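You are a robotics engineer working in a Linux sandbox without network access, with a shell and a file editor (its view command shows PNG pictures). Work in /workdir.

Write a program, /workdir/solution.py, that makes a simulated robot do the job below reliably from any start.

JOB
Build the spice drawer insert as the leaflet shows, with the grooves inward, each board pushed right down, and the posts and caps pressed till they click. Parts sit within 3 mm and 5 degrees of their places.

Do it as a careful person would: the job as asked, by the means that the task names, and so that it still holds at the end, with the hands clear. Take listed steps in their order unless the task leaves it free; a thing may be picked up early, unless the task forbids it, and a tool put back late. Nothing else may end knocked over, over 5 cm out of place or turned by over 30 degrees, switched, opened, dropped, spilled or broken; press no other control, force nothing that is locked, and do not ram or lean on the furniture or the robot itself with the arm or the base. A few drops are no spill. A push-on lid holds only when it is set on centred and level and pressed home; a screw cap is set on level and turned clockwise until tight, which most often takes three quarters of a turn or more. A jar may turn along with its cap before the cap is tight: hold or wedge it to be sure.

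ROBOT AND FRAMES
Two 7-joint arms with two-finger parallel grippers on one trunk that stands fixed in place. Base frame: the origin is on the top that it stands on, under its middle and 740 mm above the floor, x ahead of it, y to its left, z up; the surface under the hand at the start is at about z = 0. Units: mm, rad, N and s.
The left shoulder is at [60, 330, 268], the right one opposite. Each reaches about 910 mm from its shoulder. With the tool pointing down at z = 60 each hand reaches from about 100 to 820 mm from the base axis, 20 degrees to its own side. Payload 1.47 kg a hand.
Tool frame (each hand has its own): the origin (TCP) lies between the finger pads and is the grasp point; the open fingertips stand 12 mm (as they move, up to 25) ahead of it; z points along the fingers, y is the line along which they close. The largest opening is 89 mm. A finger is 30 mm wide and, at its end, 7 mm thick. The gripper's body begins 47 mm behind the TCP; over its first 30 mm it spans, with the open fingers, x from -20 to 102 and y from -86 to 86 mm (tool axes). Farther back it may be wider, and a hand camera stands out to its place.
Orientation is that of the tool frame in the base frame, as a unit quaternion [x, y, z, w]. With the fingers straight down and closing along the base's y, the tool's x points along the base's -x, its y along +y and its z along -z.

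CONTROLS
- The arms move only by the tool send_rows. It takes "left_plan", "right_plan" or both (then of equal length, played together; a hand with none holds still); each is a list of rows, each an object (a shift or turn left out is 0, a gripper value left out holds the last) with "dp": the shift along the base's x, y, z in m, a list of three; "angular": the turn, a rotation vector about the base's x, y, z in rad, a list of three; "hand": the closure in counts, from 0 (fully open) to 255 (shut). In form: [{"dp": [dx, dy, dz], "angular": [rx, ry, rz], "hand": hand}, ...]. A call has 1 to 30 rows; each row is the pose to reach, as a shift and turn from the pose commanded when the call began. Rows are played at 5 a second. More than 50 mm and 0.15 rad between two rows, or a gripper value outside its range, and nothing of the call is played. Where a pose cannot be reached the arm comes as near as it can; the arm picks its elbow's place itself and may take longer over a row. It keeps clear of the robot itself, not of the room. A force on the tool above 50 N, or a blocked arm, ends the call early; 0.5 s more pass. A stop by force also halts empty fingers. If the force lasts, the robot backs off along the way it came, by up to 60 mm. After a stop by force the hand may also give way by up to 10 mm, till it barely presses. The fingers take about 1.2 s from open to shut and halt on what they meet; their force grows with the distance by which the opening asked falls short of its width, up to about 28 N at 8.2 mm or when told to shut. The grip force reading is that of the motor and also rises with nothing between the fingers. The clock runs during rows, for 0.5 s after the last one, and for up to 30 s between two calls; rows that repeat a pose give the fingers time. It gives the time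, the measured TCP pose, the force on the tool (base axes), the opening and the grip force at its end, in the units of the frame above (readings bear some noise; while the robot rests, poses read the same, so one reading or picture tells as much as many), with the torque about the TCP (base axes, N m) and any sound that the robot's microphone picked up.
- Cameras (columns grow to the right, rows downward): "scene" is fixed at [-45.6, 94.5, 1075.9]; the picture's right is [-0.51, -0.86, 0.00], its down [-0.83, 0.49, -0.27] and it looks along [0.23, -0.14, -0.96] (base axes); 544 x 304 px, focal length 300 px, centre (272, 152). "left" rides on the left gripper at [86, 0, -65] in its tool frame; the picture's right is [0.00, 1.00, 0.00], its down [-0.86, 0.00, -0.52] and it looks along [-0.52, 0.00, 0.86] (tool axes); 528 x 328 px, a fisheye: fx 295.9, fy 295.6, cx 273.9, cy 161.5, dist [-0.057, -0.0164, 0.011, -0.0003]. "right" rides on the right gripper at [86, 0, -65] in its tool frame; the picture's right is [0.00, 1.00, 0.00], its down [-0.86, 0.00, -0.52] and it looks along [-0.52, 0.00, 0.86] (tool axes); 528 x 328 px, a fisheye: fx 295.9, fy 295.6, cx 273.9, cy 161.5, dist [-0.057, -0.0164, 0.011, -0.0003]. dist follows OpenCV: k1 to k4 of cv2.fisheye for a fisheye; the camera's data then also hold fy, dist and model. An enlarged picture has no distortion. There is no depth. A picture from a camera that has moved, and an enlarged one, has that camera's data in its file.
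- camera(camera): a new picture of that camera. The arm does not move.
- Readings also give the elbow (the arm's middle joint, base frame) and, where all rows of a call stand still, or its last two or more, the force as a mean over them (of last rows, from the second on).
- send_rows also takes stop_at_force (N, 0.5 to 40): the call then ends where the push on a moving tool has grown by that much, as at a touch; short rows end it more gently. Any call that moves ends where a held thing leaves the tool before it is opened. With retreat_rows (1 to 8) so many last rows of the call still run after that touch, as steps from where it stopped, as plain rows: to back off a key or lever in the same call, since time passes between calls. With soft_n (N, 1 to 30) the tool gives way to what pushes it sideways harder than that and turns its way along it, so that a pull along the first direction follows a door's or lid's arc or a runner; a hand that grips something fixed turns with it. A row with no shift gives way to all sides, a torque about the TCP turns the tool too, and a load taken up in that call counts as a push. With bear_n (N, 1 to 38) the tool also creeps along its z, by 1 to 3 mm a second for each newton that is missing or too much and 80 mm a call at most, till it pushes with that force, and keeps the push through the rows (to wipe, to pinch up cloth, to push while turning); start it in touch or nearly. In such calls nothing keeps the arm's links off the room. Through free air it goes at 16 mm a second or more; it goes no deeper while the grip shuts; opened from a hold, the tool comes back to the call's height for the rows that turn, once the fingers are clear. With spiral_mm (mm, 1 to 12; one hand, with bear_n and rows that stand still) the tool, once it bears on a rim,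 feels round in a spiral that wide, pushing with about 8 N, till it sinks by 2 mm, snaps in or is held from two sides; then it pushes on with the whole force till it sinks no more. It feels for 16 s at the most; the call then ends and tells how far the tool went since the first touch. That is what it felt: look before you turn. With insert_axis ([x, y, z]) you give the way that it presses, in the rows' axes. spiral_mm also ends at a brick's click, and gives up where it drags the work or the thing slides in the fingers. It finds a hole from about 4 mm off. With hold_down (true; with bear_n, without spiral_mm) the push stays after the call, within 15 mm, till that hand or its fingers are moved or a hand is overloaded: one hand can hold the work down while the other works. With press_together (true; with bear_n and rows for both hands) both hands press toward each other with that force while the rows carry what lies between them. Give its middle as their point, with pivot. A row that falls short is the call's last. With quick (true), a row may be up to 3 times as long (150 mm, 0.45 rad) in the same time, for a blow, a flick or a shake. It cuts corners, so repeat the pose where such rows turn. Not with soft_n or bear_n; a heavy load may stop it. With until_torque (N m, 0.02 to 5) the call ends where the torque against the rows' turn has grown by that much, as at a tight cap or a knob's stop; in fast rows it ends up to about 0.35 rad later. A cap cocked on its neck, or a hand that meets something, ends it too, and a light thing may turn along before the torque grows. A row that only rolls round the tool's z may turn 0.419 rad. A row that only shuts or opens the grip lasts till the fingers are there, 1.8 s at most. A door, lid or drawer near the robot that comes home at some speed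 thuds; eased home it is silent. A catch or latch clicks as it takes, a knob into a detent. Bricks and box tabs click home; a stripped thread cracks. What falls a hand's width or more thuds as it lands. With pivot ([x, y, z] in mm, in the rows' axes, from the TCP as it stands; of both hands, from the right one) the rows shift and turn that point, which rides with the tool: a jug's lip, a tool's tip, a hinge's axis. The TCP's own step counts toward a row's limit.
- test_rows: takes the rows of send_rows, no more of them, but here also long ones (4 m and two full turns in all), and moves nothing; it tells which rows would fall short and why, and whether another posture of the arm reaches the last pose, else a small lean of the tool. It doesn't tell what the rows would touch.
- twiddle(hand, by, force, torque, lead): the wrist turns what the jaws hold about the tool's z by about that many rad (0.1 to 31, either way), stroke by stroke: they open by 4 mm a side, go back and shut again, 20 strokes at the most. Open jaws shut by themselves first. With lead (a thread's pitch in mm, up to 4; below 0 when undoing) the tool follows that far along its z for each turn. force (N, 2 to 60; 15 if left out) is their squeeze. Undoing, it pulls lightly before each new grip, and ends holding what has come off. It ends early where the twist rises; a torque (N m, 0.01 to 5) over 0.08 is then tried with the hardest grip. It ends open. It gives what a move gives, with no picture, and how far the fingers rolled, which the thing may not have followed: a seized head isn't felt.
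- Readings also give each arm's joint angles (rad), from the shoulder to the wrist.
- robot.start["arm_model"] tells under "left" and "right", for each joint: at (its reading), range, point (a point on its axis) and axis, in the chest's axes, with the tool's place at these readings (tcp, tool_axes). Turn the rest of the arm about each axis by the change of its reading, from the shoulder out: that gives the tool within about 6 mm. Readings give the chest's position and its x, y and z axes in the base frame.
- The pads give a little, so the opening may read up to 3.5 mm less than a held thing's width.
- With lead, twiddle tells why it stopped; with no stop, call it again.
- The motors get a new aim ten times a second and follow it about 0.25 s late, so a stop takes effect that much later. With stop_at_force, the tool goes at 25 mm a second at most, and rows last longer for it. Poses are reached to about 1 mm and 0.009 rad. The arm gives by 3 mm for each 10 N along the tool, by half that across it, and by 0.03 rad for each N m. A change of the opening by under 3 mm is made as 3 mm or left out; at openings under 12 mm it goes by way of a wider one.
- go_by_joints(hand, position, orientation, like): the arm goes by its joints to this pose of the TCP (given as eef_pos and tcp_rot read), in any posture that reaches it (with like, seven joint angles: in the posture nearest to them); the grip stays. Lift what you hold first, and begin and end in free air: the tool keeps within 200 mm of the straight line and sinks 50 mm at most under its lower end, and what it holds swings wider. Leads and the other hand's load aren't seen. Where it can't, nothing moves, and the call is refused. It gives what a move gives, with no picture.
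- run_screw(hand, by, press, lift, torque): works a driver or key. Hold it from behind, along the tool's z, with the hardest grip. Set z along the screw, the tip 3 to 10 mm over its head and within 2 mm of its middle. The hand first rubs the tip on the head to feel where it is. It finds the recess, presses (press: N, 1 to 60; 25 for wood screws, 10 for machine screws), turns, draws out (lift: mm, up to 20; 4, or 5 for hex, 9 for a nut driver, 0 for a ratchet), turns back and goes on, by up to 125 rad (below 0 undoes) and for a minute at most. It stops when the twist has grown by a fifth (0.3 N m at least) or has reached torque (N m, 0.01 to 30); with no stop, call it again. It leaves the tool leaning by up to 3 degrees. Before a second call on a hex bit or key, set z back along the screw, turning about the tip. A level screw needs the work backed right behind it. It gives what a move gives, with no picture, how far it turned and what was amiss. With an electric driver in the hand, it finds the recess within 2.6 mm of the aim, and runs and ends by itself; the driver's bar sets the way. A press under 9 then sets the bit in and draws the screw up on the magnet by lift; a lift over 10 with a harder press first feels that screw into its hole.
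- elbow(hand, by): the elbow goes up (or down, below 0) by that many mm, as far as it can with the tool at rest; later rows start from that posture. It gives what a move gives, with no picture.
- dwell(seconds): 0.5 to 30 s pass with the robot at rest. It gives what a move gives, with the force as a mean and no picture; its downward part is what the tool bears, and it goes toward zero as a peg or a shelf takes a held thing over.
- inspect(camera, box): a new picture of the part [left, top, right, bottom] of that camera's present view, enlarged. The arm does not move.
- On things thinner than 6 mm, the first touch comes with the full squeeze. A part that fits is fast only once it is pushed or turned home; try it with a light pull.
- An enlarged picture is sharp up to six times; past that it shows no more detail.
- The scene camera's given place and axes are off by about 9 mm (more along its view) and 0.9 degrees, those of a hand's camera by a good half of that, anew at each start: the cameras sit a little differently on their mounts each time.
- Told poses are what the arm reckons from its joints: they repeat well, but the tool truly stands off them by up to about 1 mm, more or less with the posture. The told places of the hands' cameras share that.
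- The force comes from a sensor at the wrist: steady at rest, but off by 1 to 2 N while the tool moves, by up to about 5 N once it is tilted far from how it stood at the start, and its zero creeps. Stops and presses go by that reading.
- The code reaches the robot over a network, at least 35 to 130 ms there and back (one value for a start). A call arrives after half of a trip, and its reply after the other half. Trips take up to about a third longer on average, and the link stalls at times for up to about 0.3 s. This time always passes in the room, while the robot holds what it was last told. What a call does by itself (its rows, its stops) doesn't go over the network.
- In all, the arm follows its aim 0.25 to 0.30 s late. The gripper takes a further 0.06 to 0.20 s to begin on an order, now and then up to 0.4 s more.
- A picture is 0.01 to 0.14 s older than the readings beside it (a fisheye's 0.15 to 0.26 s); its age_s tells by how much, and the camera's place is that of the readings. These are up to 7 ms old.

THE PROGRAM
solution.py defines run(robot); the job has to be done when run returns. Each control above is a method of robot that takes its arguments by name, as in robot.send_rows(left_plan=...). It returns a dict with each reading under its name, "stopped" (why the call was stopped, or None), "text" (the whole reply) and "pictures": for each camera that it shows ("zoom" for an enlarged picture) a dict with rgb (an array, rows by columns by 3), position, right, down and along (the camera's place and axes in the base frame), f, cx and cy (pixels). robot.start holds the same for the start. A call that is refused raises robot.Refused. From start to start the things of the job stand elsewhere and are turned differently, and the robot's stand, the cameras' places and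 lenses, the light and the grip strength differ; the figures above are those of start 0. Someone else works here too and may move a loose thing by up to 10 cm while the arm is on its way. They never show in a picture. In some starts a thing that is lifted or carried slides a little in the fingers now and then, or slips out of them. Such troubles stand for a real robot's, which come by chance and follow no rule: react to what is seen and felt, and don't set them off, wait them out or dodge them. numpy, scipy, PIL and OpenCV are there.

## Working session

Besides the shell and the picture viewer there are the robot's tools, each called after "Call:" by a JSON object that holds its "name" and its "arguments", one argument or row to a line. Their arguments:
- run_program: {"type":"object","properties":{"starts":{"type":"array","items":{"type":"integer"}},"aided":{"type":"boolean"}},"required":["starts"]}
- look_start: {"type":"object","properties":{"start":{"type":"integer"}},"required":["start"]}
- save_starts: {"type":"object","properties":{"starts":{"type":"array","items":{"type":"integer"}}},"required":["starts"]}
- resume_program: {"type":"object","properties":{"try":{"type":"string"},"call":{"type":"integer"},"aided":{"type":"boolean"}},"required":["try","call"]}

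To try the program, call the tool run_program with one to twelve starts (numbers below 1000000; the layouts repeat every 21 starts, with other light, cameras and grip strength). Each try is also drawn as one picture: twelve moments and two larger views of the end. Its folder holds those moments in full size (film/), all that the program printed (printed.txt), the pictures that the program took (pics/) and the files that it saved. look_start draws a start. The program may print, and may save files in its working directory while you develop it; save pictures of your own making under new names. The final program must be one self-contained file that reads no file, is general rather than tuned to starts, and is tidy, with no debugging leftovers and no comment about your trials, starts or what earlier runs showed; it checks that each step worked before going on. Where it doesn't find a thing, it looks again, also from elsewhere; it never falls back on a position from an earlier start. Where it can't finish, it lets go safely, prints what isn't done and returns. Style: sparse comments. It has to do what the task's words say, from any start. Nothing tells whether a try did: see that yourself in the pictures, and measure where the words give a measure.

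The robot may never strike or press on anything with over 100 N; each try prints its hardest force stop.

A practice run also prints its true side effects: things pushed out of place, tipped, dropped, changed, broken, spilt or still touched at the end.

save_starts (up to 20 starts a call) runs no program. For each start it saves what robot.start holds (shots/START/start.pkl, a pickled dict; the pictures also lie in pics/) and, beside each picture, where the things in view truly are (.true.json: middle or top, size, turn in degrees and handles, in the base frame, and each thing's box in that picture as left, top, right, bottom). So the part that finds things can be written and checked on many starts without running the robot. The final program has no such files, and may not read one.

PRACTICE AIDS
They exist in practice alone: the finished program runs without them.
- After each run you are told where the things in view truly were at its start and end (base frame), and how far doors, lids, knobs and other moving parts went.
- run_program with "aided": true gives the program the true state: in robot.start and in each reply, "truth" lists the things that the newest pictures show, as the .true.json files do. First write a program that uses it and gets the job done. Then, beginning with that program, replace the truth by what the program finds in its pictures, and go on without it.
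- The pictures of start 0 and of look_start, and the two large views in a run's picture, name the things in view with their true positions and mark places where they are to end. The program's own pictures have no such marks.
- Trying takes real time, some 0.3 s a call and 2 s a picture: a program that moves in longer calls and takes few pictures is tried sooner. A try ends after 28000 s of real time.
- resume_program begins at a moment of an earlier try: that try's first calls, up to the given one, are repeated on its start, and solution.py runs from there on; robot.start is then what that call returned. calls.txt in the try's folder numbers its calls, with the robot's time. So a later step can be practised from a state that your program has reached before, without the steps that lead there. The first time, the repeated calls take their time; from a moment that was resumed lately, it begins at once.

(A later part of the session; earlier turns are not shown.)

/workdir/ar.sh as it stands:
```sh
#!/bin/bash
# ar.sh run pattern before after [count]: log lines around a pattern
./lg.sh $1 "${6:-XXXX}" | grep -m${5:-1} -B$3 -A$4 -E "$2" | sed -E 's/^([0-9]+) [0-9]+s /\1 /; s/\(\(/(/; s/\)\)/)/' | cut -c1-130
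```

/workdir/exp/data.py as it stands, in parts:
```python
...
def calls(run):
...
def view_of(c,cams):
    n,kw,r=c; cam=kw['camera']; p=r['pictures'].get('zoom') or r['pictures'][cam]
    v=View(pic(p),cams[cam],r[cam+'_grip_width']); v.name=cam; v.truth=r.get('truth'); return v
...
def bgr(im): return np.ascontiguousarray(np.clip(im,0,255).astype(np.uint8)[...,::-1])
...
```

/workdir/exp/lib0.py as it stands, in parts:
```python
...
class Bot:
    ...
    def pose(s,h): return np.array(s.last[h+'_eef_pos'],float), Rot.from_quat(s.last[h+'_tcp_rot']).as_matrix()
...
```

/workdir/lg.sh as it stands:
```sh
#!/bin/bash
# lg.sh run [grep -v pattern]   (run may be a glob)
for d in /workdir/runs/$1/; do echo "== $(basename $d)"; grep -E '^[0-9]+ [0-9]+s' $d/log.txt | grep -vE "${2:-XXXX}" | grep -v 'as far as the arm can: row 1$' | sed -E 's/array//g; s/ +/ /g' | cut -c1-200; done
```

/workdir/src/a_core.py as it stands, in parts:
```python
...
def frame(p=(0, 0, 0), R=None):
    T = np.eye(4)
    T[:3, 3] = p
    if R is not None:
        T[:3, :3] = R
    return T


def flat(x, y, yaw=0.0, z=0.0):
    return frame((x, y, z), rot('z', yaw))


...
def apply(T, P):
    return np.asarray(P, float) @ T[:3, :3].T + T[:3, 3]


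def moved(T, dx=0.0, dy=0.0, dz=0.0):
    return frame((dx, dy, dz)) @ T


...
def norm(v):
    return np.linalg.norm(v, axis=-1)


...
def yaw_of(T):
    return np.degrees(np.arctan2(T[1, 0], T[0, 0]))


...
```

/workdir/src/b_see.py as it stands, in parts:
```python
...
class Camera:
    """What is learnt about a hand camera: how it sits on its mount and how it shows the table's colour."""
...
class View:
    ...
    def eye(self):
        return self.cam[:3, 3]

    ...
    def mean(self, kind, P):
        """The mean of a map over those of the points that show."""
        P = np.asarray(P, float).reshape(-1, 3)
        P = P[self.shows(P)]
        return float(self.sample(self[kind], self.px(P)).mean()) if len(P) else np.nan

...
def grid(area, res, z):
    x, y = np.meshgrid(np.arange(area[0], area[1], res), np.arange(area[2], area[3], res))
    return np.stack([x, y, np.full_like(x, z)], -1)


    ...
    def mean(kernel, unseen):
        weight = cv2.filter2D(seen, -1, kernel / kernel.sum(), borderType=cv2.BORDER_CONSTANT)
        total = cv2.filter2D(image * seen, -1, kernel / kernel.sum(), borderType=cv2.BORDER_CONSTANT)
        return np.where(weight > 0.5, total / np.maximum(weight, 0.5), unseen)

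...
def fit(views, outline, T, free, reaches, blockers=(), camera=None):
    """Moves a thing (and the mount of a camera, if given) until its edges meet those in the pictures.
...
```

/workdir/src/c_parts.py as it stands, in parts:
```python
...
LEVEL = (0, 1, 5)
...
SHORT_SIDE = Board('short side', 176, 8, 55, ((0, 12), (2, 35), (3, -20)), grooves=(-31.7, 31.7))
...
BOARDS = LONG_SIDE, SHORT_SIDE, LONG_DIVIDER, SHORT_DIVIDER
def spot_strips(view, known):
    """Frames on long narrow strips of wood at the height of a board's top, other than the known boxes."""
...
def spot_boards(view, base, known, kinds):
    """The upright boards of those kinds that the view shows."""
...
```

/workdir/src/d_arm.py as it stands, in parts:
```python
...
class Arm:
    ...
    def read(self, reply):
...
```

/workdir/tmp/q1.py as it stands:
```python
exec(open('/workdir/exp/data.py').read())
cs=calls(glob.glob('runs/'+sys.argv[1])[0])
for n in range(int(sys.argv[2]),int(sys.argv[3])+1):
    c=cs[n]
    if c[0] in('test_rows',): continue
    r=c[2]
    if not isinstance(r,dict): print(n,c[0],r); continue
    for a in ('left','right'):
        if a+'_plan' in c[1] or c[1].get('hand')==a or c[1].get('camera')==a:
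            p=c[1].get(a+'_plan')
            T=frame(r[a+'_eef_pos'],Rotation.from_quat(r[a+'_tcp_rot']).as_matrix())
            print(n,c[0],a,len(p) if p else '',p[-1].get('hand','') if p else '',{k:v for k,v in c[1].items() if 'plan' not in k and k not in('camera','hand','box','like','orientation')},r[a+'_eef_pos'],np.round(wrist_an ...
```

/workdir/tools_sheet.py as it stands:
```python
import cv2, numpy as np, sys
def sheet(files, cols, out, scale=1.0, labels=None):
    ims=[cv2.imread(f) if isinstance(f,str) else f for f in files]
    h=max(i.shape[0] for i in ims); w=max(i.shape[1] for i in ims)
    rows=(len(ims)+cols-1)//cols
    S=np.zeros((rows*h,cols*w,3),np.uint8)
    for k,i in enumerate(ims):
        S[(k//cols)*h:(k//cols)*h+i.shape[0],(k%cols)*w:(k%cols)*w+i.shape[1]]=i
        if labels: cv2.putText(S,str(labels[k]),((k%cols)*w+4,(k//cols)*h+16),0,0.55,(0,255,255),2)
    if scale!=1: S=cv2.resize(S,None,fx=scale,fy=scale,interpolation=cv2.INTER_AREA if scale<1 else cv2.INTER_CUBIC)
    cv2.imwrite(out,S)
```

```bash
cd /workdir && ./ar.sh 043_start30 'found no seat' 28 0 | head -16; python tmp/q1.py 043_start30 194 211; python - <<'E'
exec(open('/workdir/exp/data.py').read())
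cs=calls('runs/043_start30')
for n in range(180,212):
    r=cs[n][2]
    if r.get('truth') and cs[n][0]!='test_rows':
        p=np.array(r['right_eef_pos']); t=min((t for t in r['truth'] if t['name']=='corner post'),key=lambda t:norm(t['centre']-p)); b=[t for t in r['truth'] if t['name']=='insert base']
        print(n,p,t['centre'],t['yaw'],t['tilt'],b and (b[0]['centre'],b[0]['yaw']))
E
```

```text
171 base [-0.78 0.14 0. ] 0.2 [0.94, 0.94, 0.94]
171 loose [('capC', 4), ('long dividerB', 2), ('long sideB', 2), ('postL', 3), ('postS', 1), ('short dividerB', 3), ('short sideB'
171 STEP 0 post
173 plan right post 0 [0. 0.6 3.1] [172. -86.] [-160. -0. -0.] [-165. -0. -0.]
179 examine post 1 ([ 0.87, -0.31, 2.19]), -4.0)
184 grip post 22 22.0 [0.01 0.25 0.49] [-0.1 0.2 0.1]
190 held post [ 7 0 -2] yaw 0 tilt 17
190 track [ 0.39 -0.45 0. ] 0.03 0.92
190 align [ 0.12 -0.46 -41.24] [ 0.26 -4.26 0.97]
194 held post [ 8 -1 -2] yaw 0 tilt 17
194 track [ 0.84 -0.14 0. ] -0.06 0.94
194 align [ 1.46 -0.13 0.03] [ 0.63 -4.03 -0.18]
197 held post [ 8 0 -2] yaw 0 tilt 17
197 track [-0.05 0.05 0. ] -0.03 0.94
197 align [ 0.07 -0.01 0.42] [ 0.66 -3.83 -0.62]
198 lower 7.4 [ 0. -0.3 0.5] [-0.04 0.01 0. ] False
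194 camera right   {} [188.3, -81.3, 77.1] [-75.   0.  -0.] F [0.1, 0.1, -0.2] T [-0.02, 0.01, 0.0] w 22.0  []
195 send_rows right 1  {} [189.9, -81.2, 76.6] [-75.   0.  -0.] F [0.0, 0.6, -0.4] T [-0.09, 0.0, 0.0] w 22.0  []
197 camera right   {} [189.8, -81.3, 76.6] [-75.   0.  -0.] F [-0.2, 0.4, -0.5] T [-0.07, -0.04, 0.0] w 22.0  []
198 send_rows right 4  {'stop_at_force': 5} [190.1, -81.3, 69.8] [-75.   0.  -0.] F [0.0, -0.3, 0.5] T [-0.04, 0.01, 0.0] w 22.0 stopped in row 4 (right hand): the force on the tool changed by as muc []
199 send_rows right 1  {} [190.3, -81.0, 69.8] [-75.   0.  -0.] F [-0.8, -2.3, 6.0] T [-0.06, 0.07, 0.02] w 22.0  []
200 send_rows right 1  {} [190.2, -81.3, 69.7] [-74.   0.  -0.] F [-3.3, -3.7, 11.9] T [-0.04, 0.16, 0.04] w 22.0  []
201 send_rows right 1  {} [190.0, -81.4, 69.6] [-74.   0.   0.] F [-2.3, -3.9, 15.7] T [-0.02, 0.14, 0.03] w 22.0  []
202 send_rows right 1  {} [189.9, -81.6, 69.6] [-74.   1.   0.] F [-1.4, -4.1, 19.7] T [-0.03, 0.21, 0.06] w 22.0  []
203 send_rows right 1  {} [190.0, -81.8, 69.5] [-74.   1.   0.] F [-2.0, -5.0, 24.4] T [0.03, 0.27, 0.05] w 22.0  []
204 send_rows right 1  {} [190.1, -82.3, 69.0] [-74.   1.   0.] F [-3.3, -5.9, 28.3] T [0.06, 0.33, 0.06] w 22.0  []
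205 send_rows right 1  {} [189.9, -83.4, 65.3] [-75.   1.   1.] F [2.9, -4.3, 22.4] T [0.09, 0.05, 0.0] w 22.0  []
206 send_rows right 1  {} [190.2, -84.3, 62.0] [-75.   1.   1.] F [3.0, -5.1, 21.3] T [0.1, 0.1, 0.01] w 22.0  []
207 send_rows right 1  {} [190.8, -84.8, 57.9] [-75.   0.   0.] F [1.5, -5.7, 17.4] T [-0.06, -0.03, 0.01] w 22.0  []
208 send_rows right 1  {} [190.9, -84.7, 57.6] [-75.   0.   0.] F [-0.6, -11.8, 26.8] T [-0.15, 0.07, 0.06] w 22.0  []
209 send_rows right 1  {} [190.9, -85.3, 55.8] [-74.   0.   0.] F [-0.3, -10.2, 24.6] T [-0.06, 0.21, 0.09] w 22.0  []
210 send_rows right 1  {} [190.0, -84.4, 49.6] [-74.   1.   0.] F [1.1, 2.3, 3.0] T [0.08, 0.02, -0.03] w 22.0  []
211 send_rows right 7  {} [188.7, -86.8, 135.5] [-74.   0.   0.] F [-0.1, 0.1, -0.5] T [-0.02, -0.01, 0.0] w 22.0  []
181 [170.8 -86.5 132.9] [179.0, -85.0, 44.0] -165.0 17 ([316.0, -187.0, 6.0], 105.0)
182 [172.4 -87.1 106.4] [179.0, -85.0, 44.0] -165.0 17 ([316.0, -187.0, 6.0], 105.0)
183 [172.1 -87.2  64.1] [179.0, -85.0, 44.0] -165.0 17 ([316.0, -187.0, 6.0], 105.0)
184 [171.7 -86.6  64.9] [179.0, -85.0, 44.0] -165.0 17 ([316.0, -187.0, 6.0], 105.0)
185 [171.7 -86.8  95.4] [179.0, -85.0, 75.0] -165.0 17 ([316.0, -187.0, 6.0], 105.0)
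188 [189.  -81.1 118.4] [187.0, -74.0, 98.0] -75.0 17 ([316.0, -187.0, 6.0], 105.0)
189 [189.  -81.2 118.3] [187.0, -74.0, 97.0] -75.0 17 ([316.0, -187.0, 6.0], 105.0)
190 [189.  -81.2 118.3] [187.0, -74.0, 97.0] -75.0 17 ([316.0, -187.0, 6.0], 105.0)
191 [189.  -81.2 118.3] [187.0, -74.0, 97.0] -75.0 17 ([316.0, -187.0, 6.0], 105.0)
192 [188.2 -81.5  76.8] [186.0, -75.0, 56.0] -75.0 17 ([316.0, -187.0, 6.0], 105.0)
193 [188.3 -81.3  77.1] [186.0, -74.0, 56.0] -75.0 17 ([316.0, -187.0, 6.0], 105.0)
194 [188.3 -81.3  77.1] [186.0, -74.0, 56.0] -75.0 17 ([316.0, -187.0, 6.0], 105.0)
195 [189.9 -81.2  76.6] [188.0, -74.0, 56.0] -75.0 17 ([316.0, -187.0, 6.0], 105.0)
196 [189.8 -81.3  76.6] [188.0, -74.0, 56.0] -75.0 17 ([316.0, -187.0, 6.0], 105.0)
197 [189.8 -81.3  76.6] [188.0, -74.0, 56.0] -75.0 17 ([316.0, -187.0, 6.0], 105.0)
198 [190.1 -81.3  69.8] [188.0, -74.0, 49.0] -75.0 17 ([316.0, -187.0, 6.0], 105.0)
199 [190.3 -81.   69.8] [188.0, -74.0, 49.0] -75.0 17 ([316.0, -187.0, 6.0], 105.0)
200 [190.2 -81.3  69.7] [188.0, -74.0, 49.0] -75.0 18 ([316.0, -187.0, 6.0], 105.0)
201 [190.  -81.4  69.6] [188.0, -74.0, 49.0] -75.0 18 ([316.0, -187.0, 6.0], 105.0)
202 [189.9 -81.6  69.6] [188.0, -74.0, 49.0] -75.0 18 ([316.0, -187.0, 6.0], 105.0)
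203 [190.  -81.8  69.5] [188.0, -74.0, 49.0] -75.0 18 ([316.0, -187.0, 6.0], 105.0)
204 [190.1 -82.3  69. ] [188.0, -75.0, 49.0] -75.0 19 ([316.0, -187.0, 6.0], 105.0)
205 [189.9 -83.4  65.3] [189.0, -77.0, 48.0] -75.0 22 ([316.0, -187.0, 6.0], 105.0)
206 [190.2 -84.3  62. ] [189.0, -79.0, 48.0] -75.0 25 ([316.0, -187.0, 6.0], 105.0)
207 [190.8 -84.8  57.9] [190.0, -82.0, 47.0] -75.0 30 ([316.0, -187.0, 6.0], 105.0)
208 [190.9 -84.7  57.6] [190.0, -82.0, 47.0] -75.0 30 ([316.0, -187.0, 6.0], 105.0)
209 [190.9 -85.3  55.8] [191.0, -83.0, 46.0] -74.0 33 ([316.0, -187.0, 6.0], 105.0)
210 [190.  -84.4  49.6] [190.0, -84.0, 41.0] -75.0 42 ([316.0, -187.0, 6.0], 105.0)
211 [188.7 -86.8 135.5] [189.0, -87.0, 126.0] -75.0 44 ([316.0, -187.0, 6.0], 105.0)
```

```bash
cd /workdir && ./lg.sh 043_start36 'held|track|align|skipped|press|rub|lower' | sed -n 1,60p | cut -c1-170; cat src/c_stray.py
```

```text
== 043_start36
55 73s cal left 4 [ 242.79 -191.16 11.96] 85.88 1.0 [ 1.58 0.48 -2.22 0.88 -2.72 -3.21]
84 108s cal right 6 [ 242.9 -191.33 12.07] 86.14 0.98 [ 0.71 -0.41 -9.9 11.33 -8.42 -4.79]
84 108s loose [('capC', 4), ('long dividerB', 2), ('long sideB', 2), ('postL', 3), ('postS', 1), ('short dividerB', 3), ('short sideB', 1)]
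84 108s STEP 0 post
84 108s slide 80 133 (([24., 0., 0.]), ([0. , 0. , 0.26]))
96 138s base [-9.44 0.28 0. ] -12.5 [0.1, 1.0]
96 138s slid (([-9.44, 0.28, 0. ]), ([ 0. , 0. , -0.22])) 99
98 138s plan right post 0 [0. 0.5 0. ] [381. 190.] [-90. -0. -0.] [-91. -0. -0.]
103 144s examine post 1 (([-1.02, -1.4 , -0.01]), 0.2)
108 151s grip post 22 21.8 [-0.09 -0.54 0.53] [-0.4 -0.2 0.1]
116 160s SETBACK a post met something above its seat
117 162s STEP 0 post
125 170s plan right post 0 [0. 1. 0.] [ 258. -192.] [179. -0. -0.] [-91. -0. -0.]
130 172s examine post 0 None
130 172s SETBACK a post is not where it was
164 212s base [-0.93 1.16 0. ] 0.1 [0.92, 0.92, 0.39, 0.34]
164 212s missing {'short side': 1} [ 258.45 -191.77]
181 242s spot short side 22 [0.48, 0.48, 0.48, 0.47, 0.29]
181 242s slots 
181 242s found short side 0.48 [ 274.99 -414.05 26.18] 0 tilt 3
181 242s loose [('capC', 4), ('long dividerB', 2), ('long sideB', 2), ('postL', 4), ('short dividerB', 3), ('short sideB', 1), ('short sideF', 1)]
181 242s STEP 0 post
183 242s plan right short side 0 [2.5 3. 0. ] [ 312. -415.] [-180. 0. -0.] [-180. 0. -0.]
187 262s measure 0.37 0.44 (([-3.86, -0.68, -0.03]), ([ 0. , 0. , -0.01]))
192 269s grip short side 9.3 8.2 [ 0.11 0.18 -0.58] [-0.1 -0.6 0.6]
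205 285s STEP 0 post
205 285s slide 99 138 (([ 0., 16., 0.]), ([0. , 0. , 0.31]))
216 300s base [ 0.25 -16.22 0. ] -17.9 [0.06, 1.0]
216 300s slid (([ 0.25, -16.22, 0. ]), ([ 0. , 0. , -0.31])) 100
220 305s plan left post 0 [0.5 0.5 0.1] [320. 266.] [170. -30. -0.] [89. 60. 0.]
225 309s examine post 1 (([-1.87, 1.13, 0. ]), -0.4)
232 318s grip post 22 21.8 [-0.2 -0.31 0.38] [-0.1 -0.1 0.9]
245 340s plan right post 0 [1.2 0.6 0. ] [ 262. -141.] [179. -15. 0.] [-91. -15. -0.]
250 345s examine post 1 (([0.29, 1.23, 0.62]), -0.0)
255 352s grip post 22 21.8 [-0.35 -0.24 -0.15] [ 0. -0.2 0.8]
274 370s heard: snap
278 375s STEP 1 post
278 375s slide 100 139 (([ 0., 16., 0.]), ([0. , 0. , 0.31]))
289 389s base [ -1.38 -15.12 0. ] -17.9 [0.08, 1.0]
289 389s slid (([ -1.38, -15.12, 0. ]), ([ 0. , 0. , -0.31])) 99
298 393s plan right post 10 [ 1. 0.5 20. ] [118. 125.] [-130. -0. -0.] [-121. -0. -0.]
304 402s examine post 1 (([4. , 2.44, 0. ]), -4.4)
309 409s grip post 22 21.8 [ 0.33 -0.08 -0.42] [-0.1 -0.2 0.6]
321 424s plan left post 1 [1.5 0.6 0.4] [ 252. -117.] [ 59. -22. -0.] [149. 68. 0.]
326 431s examine post 1 (([-1.9 , -1.62, 0. ]), -0.3)
333 440s grip post 22 21.8 [ 0.36 -0.58 0.17] [-0.3 -0.4 0.3]
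343 456s left hand out of reach, approached as far as the arm can: row 1 (row 1: the arm would meet the other arm; short by 8.0 mm and 0.0 rad)
365 471s drag post [ 255.17 -275.74 12.07] False 60 [21.92 12.02 0. ]
367 474s dragged [ 278.93 -263.72 108.78] [1.2 0.1 4.8]
386 488s drag post [ 277.09 -263.73 12.07] False 30 [24.99 -0.55 0. ]
388 491s dragged [ 302.63 -264.52 75.48] [ 0.2 -0.7 0.9]
402 496s SETBACK no post can be taken
432 529s base [ 0.17 -0.21 0. ] -0.1 [0.95, 0.95, 0.38, 0.08]
432 529s loose [('capC', 4), ('long dividerB', 2), ('long sideB', 2), ('postL', 3), ('short dividerB', 3), ('short sideB', 2)]
432 529s STEP 1 post
432 529s slide 99 138 (([ 0., 16., 0.]), ([0. , 0. , 0.31]))
444 561s base [ 0.04 -15.99 0. ] -17.9 [0.08, 1.0]
444 561s slid (([ 0.04, -15.99, 0. ]), ([ 0. , 0. , -0.31])) 99
446 561s plan right post 0 [0. 0.5 0.8] [ 297. -231.] [-140. -30. -0.] [-61. 60. -0.]
# ---------------------------------------------------------------- boards that have fallen

def box_edges(half, counts):
    """Points along a box's edges, the edges' directions, and the signs of the two faces that meet there."""
    rows = []
    for (axis, count), s, t in itertools.product(enumerate(counts), (1, -1), (1, -1)):
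        along, signs = np.eye(3)[axis], np.insert((s, t), axis, 0)
        rows += [((signs + along * ((2 * k + 1) / count - 1)) * half, along, signs) for k in range(count)]
    return np.array(rows).transpose(1, 0, 2)


class Traces:
    """The edges in a view that belong to none of the known boxes, as vectors at twice the angle of their normals."""

    def __init__(self, view, known):
        self.view, self.known = view, known + view.blockers
        P = np.concatenate([apply(T, box_edges(half, (1.5 * half).astype(int))[0]) for T, half in self.known])
        uv = view.px(P[~hidden(view.eye, P, self.known, -1)])
        self.free = np.ones(view.rgb.shape[:2], np.float32)
        self.free[tuple(uv[view.inside(uv)].round().astype(int).T[::-1])] = 0
        self.free = cv2.erode(self.free, np.ones((4, 4)))
        self.tones = np.log(view['colour'] + 0.04) @ np.array([[0.3, 0.5, 0.2], [1.5, -1.5, 0], [0, 1.5, -1.5]]).T
        dy, dx = np.gradient(cv2.GaussianBlur(self.tones, (0, 0), 0.5), axis=(0, 1))
        strength = np.hypot(norm(dx), norm(dy)) + 1e-6
        ridge = self.free * (strength / cv2.dilate(strength, np.ones((3, 3)))) ** 6 / (strength ** 2 + 0.045 ** 2)
        edges = np.dstack([ridge * (dx * dx - dy * dy).sum(2), ridge * 2 * (dx * dy).sum(2), self.free]).astype(np.float32)
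        self.maps = {sharp: cv2.GaussianBlur(edges, (0, 0), blur) * np.float32((gain, gain, 1))
                     for sharp, blur, gain in ((True, 0.7, 2), (False, 2, 4))}

    def support(self, P, along, sharp=False):
        """How well edges at the points that run that way fit, and how much each point counts."""
        uv = self.view.px(P)
        t = self.view.px(P + along) - uv
        u, v = np.moveaxis(t / (norm(t)[..., None] + 1e-9), -1, 0)
        a, b, free = np.moveaxis(self.view.sample(self.maps[sharp], uv), -1, 0)
        shown = self.view.inside(uv, 3)
        return shown * np.clip(a * (v * v - u * u) - 2 * b * u * v, -0.5, 1), shown * (0.4 + 0.6 * free)

    def segments(self):
        """Long straight edges of wood, as the pairs of points where their ends' rays meet the table."""
        view, found = self.view, []
        P = grid(around(frame(view.eye - view.cam[:3, 2] * view.eye[2] / min(view.cam[2, 2], -0.5)), 250), 1.0, 0.0)
        uv = view.px(P)
        wanted = cv2.dilate(view.sample(view['wood'], uv), np.ones((7, 7))) * view.sample(self.free, uv) * view.inside(uv, 4)
        tones = view.sample(self.tones, uv)
        for tone in (60 * tones[..., 0] + 170, 100 * tones[..., 2] + 90):
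            lines = cv2.createLineSegmentDetector(scale=0.6).detect(np.clip(tone, 0, 255).astype(np.uint8))[0]
            for a, b in np.reshape([] if lines is None else lines, (-1, 2, 2)):
                u, v = np.linspace(a, b, 12).clip(0, min(P.shape[:2]) - 1).astype(int).T
                if norm(b - a) > 40 and wanted[v, u].mean() > 0.55:
                    found.append(P[0, 0] + np.c_[[a, b], (0, 0)])
        return found


def spot_edges(traces, relief):
    """Straight edges in space that the views agree on and that stand clear of the relief, the best first."""
    heights, share, found = np.arange(2, 125, 5.0), np.linspace(0.05, 0.95, 8)[:, None], []
    for trace in traces:
        eye = trace.view.eye
        for ends in trace.segments():
            a, b = (end + np.outer(heights / eye[2], eye - end) for end in ends)
            i, j = np.nonzero(np.abs(np.subtract.outer(heights, heights)) < 0.5 * norm(ends[1] - ends[0]))
            step = (b[j] - a[i])[:, None]
            P = a[i, None] + share * step
            fits, weights = sum(np.array(other.support(P, step / 100)).sum(2) * (other is not trace) for other in traces)
            scores = fits / (weights + 6)
            k = scores.argmax()
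            if scores[k] > 0.3 and (relief.depths(P[k], 2) < 0).mean() > 0.4:
                found.append((scores[k] * norm(step[k, 0]) ** 0.5, a[i[k]], b[j[k]]))
    edges = []
    for _, a, b in sorted(found, key=lambda f: -f[0]):
        if not any(norm(np.cross([a - c, b - c], d - c)).max() < 4 * norm(d - c) for c, d in edges):
            edges.append((a, b))
    return edges


def lengthwise(middle, x):
    """The frame that has its x that way and its y level."""
    x = x / norm(x)
    y = np.cross((0, 0, 1), x) / norm(x[:2])
    return frame(middle, np.c_[x, y, np.cross(x, y)])


class Slab:
    """The shape of a board about its middle, by which it is found in any attitude."""

    def __init__(self, board):
        self.board, self.half = board, board.body[0][1]
        self.P, self.along, self.signs = box_edges(self.half, (10, 0, 4))
        self.face = grid((-0.9, 0.91, -0.7, 0.71), 0.45, 0.0)[..., (0, 2, 1)].reshape(-1, 3) * self.half

    def rate(self, traces, poses, sharp=False):
        """How well the views show the board at each of the poses; all but the first only count as near that one."""
        R, p = np.swapaxes(poses[:, :3, :3], 1, 2), poses[:, None, :3, 3]
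        P, along, face = self.P @ R + p, self.along @ R, self.face @ R + p
        total, weight = np.zeros((2, *P.shape[:2]))
        for trace in traces:
            view, (fits, counts) = trace.view, trace.support(P, along, sharp)
            shown = (((view.eye - p) @ poses[:, :3, :3] - self.P) * self.signs).max(2) > 0
            if sharp:
                shown &= ~hidden(view.eye, P[0], trace.known, -2)
            uv = view.px(face)
            bare = (view.sample(view['table'], uv) * view.inside(uv)).mean(1, keepdims=True)
            total, weight = total + shown * (fits - 2 * bare * counts), weight + shown * counts
        rims = [self.signs[:, axis] == s for axis in (2, 0) for s in (1, -1)]
        return np.dot((0.3, 0.3, 0.2, 0.2), [total[:, k].sum(1) / (weight[:, k].sum(1) + k.sum() / 3) for k in rims])

    def refine(self, traces, T, spread=(3, 3, 3, 100, 25, 25)):
        """The best rating near the pose, and where it is."""
        random = np.random.default_rng(0)
        for k in range(10):
            line = lengthwise(T[:3, 3], T[:3, 0])
            steps = random.normal(size=(100, 6)) * spread * 0.75 ** k * (np.arange(100) > 0)[:, None]
            scores = self.rate(traces, np.array([line @ twist(v) for v in steps]) @ inv(line) @ T, k > 2)
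            T = line @ twist(steps[scores.argsort()[-5:]].mean(0)) @ inv(line) @ T
        return self.rate(traces, T[None], True)[0], T

    def guess(self, traces, a, b):
        """The best rating and pose of the board with one of its long edges on the line from a to b."""
        line, play = lengthwise((a + b) / 2, b - a), max(self.half[0] - norm(b - a) / 2, 0) + 8
        poses = np.array([line @ frame(R=rot('x', roll)) @ frame(self.half * (0, side, -1)) for roll in range(-135, 136, 9) for side in (1, -1)])
        poses = np.concatenate([frame(line[:3, 0] * shift) @ poses for shift in np.arange(-play, play + 1, 4)])
        traces = sorted(traces, key=lambda trace: norm(trace.view.px(line[:3, 3]) - trace.view.c))[:7]
        scores = self.rate(traces, poses) - (poses[:, 2, 3] - np.abs(poses[:, 2, :3]) @ self.half < -5)
        return scores.max(), poses[scores.argmax()], traces

    def slots(self, traces, T):
        """How well the views that face the board show its slots."""
        P, total = np.array([(x + dx, 0, self.board.slotted * z) for x in self.board.slots for dx in (3, -3) for z in (7, 12, 17, 22)]), 0
        for trace in traces:
            eye = apply(inv(T), trace.view.eye)
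            fits = trace.support(apply(T, P + (0, np.sign(eye[1]) * self.half[1], 0)), T[:3, 2])[0]
            total += fits.clip(0).sum() * ramp(abs(eye[1]) / norm(eye), 0.25, 0.5)
        return total

    def spot(self, traces, edges):
        """The rating and the pose of the board that shows best on any of the edges."""
        guesses = sorted((self.guess(traces, *edge) for edge in edges[:16]), key=lambda guess: -guess[0])
        found = [(*self.refine(close, T), close) for _, T, close in guesses[:5]]
        found = [(rating, T, close) for rating, T, close in found if inside(apply(T, 0.8 * self.face), close[0].known).mean() < 0.2]
        log('spot', self.board.name, len(edges), [round(float(f[0]), 2) for f in found])
        if not found:
            return 0, None
        _, T, close = max(found, key=lambda f: f[0])
        rating, T = self.refine(close, T, (2, 1.5, 1.5, 50, 12, 12))
        log('slots', [round(float(self.slots(traces, Q)), 1) for Q in (T, T @ frame(R=rot('x', 180)))] if self.board.slots else '')
        T = max((T, T @ frame(R=rot('x', 180))), key=lambda Q: 3 * Q[2, 2] + (self.slots(traces, Q) if self.board.slots else 0))
        return rating, T @ inv(self.board.body[0][0])


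class Fallen:
    """A board that lies astray: steep, and then taken by its faces, or flat, and then taken by its long edges.

    Its frame lies under the middle of the board as the jaws will set it straight, with x along it.
    """
    hands, turns, rest = dict(left=0, right=1), [np.eye(4)], frame((0, 0, 8))

    def __init__(self, board, T):
        self.board, self.name, self.width = board, board.name, board.width
        middle, half = board.body[0]
        line = lengthwise(apply(T, middle[:3, 3]), T[:3, 0])
        tilted = inv(line) @ T @ middle
        roll = np.degrees(np.arctan2(tilted[2, 1], tilted[1, 1]))
        quarters, reach = round(roll / 90), np.abs(tilted[2, :3]) @ half
        self.flat, self.square = quarters % 2 == 1, abs(wrap(roll, 90)) < 8
        self.inverted = abs(quarters) == 2 and bool(board.slots)
        under = frame((0, 0, reach if self.flat else board.height - reach))
        self.pose, self.body = line @ inv(under), [(under @ tilted, half)]
        quarters *= self.flat or self.inverted
        self.straight = frame((0, 0, half[1 if self.flat else 2]), rot('x', 90 * quarters)) @ inv(middle)

    def grasps(self):
        _, y, z = skin(self.body, 2).T
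        depths = ((0, -5), (1, 0.5)) if self.flat else ((0, z.max() - 26), (2, z.max() - 17), (5, z.max() - 11))
        grasps = []
        for (cost, tips), x, yaw, lean, room in itertools.product(depths, np.linspace(-1, 1, 9), (0, 180), (0, 15, -15, 30), (16, 9)):
            span = y[z > tips]
            width = np.ptp(span)
            tool = moved(low_pinch(x * (self.board.length / 2 - 14), yaw, lean, tip_reach(width)), 0, span.min() + width / 2, tips - 1.5)
            grasps.append(Grasp(cost + abs(x) + abs(lean) / 6 + 16 / room, tool, width, width + room, max(width - self.width - 1, 0)))
        return grasps

    def measure(self, view, T, known):
        slab, traces, middle = Slab(self.board), [Traces(view, known)], T @ self.body[0][0]
        before, (rating, Q) = slab.rate(traces, middle[None], True)[0], slab.refine(traces, middle, (2, 3, 0, 0, 0, 15))
        log('measure', round(before, 2), round(rating, 2), gap(middle, Q))
        return None if max(before, rating) < 0.12 else Q @ inv(self.body[0][0]) if rating > before + 0.05 else T


def astray(board, T):
    kind = Fallen(board, T)
    return Thing(kind, kind.pose)


def resting(kind, T):
    """What a part is once it has been set down in that pose."""
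    if not isinstance(kind, Fallen):
        return Thing(kind, T)
    T = T @ inv(kind.rest) @ kind.straight
    return astray(kind.board, T) if kind.flat or kind.inverted else Thing(kind.board, T, doubt=-5)
```

```bash
cd /workdir && cat > tmp/q2.py <<'E'
exec(open('/workdir/exp/data.py').read())
import base64,zlib
run='runs/043_start36'
cs=calls(run); s=pickle.loads(zlib.decompress(base64.b64decode(open(run+'/ck_84.txt').read())))
cams={}
for k,d in zip(('left','right'),s['arms']): cams[k]=Camera(); cams[k].__dict__.update(d['camera'])
ims=[]
for n,c in enumerate(cs[:40]):
    if c[0]=='camera':
        v=view_of(c,cams)
        st=spot_strips(v,[])
        print(n,v.name,np.round(v.eye),[(np.round(T[:2,3]).tolist(),round(yaw_of(T))) for T in st if T[1,3]<-340])
        print('   ',[(t.kind.name,np.round(t.pose[:2,3]).tolist(),round(yaw_of(t.pose))) for t in spot_boards(v,s['base'],[],BOARDS) if t.pose[1,3]<-340])
        if v.eye[1]<-400:
            ims.append(cv2.resize(bgr(v.rgb),None,fx=1.5,fy=1.5))
            for T in st:
                if abs(T[1,3]+414)<8:
                    kind=SHORT_SIDE; z=55
                    strip=moved(T, *((T[:3, 3] - v.eye) * (z - 52) / (52 - v.eye[2])))
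                    shifts = np.arange(60 - kind.length / 2, kind.length / 2 - 60)
                    steps = gaussian_filter1d(np.nan_to_num(kind.steps(v, strip, shifts, 2.0).min(1)), 1.5)
                    print('   red',v.mean('redness', apply(strip, grid((-70, 70, 0, 1), 4.0, 0.0))),'steps',steps.max(),shifts[steps.argmax()])
                    Q=strip @ frame((shifts[steps.argmax()], 0, 0))
                    Q,sh=fit([v],kind.plain,Q,LEVEL,(4,2,1.2)); print('   plain',Q[:3,3],sh)
                    for yaw in (0,180):
                        Q2,sh=fit([v],kind.edges,Q@flat(0,0,yaw),LEVEL,(2.5,1.5,1)); print('   edges',Q2[:3,3],sh,kind.steps(v,Q2,[0],3.5))
cv2.imwrite('tmp/s.png',np.hstack(ims[:2]))
E
python tmp/q2.py
```

```text
10 left [148. 160. 423.] []
    []
14 left [437. 192. 423.] []
    []
20 right [ 310. -179.  449.] [([267.0, -379.0], 1), ([268.0, -417.0], 1)]
    []
24 right [336.  76. 380.] []
    []
28 right [ 301. -443.  360.] [([280.0, -380.0], 0), ([278.0, -416.0], 0), ([273.0, -485.0], 1), ([284.0, -450.0], 0), ([267.0, -519.0], 179), ([265.0, -397.0], 17), ([289.0, -430.0], 164), ([312.0, -399.0], 160), ([263.0, -366.0], 11), ([373.0, -400.0], 15), ([246.0, -433.0], 133), ([264.0, -502.0], 164)]
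    [('short side', [275.0, -381.0], -180), ('short divider', [275.0, -485.0], 0), ('short divider', [275.0, -451.0], 0), ('short divider', [275.0, -520.0], -180)]
   red 0.2041614055633545 steps 0.9044877 -3.0
   plain [ 274.9  -415.62   55.  ] 0.9642857142857143
   edges [ 274.62 -415.19   55.  ] 0.7263681592039801 [[1.46 1.43]]
   edges [ 274.65 -415.51   55.  ] 0.746268656716418 [[1.43 1.46]]
32 right [ 442. -505.  409.] [([260.0, -415.0], 179), ([284.0, -450.0], 1), ([265.0, -486.0], 0), ([287.0, -520.0], 0), ([256.0, -401.0], 160), ([260.0, -433.0], 163), ([232.0, -469.0], 88), ([277.0, -465.0], 17)]
    [('short divider', [274.0, -450.0], 0)]
   red 0.22180698812007904 steps 0.0 -28.0
   plain [ 289.5  -415.94   55.  ] 0.5735294117647058
   edges [ 287.95 -415.93   55.  ] 0.525 [[0.03  nan]]
   edges [ 290.64 -415.98   55.  ] 0.5470085470085471 [[ nan 0.04]]
36 right [ 143. -590.  410.] [([199.0, -484.0], 0), ([209.0, -520.0], 0), ([264.0, -414.0], 179), ([189.0, -450.0], 0), ([175.0, -378.0], 0), ([239.0, -434.0], 124), ([238.0, -467.0], 130)]
    []
   red 0.23797909915447235 steps 0.0 -28.0
   plain [ 290.51 -415.26   55.  ] 0.425
   edges [ 290.51 -415.07   55.  ] 0.373134328358209 [[0.04  nan]]
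   edges [ 289.92 -415.34   55.  ] 0.43283582089552236 [[ nan 0.04]]
```

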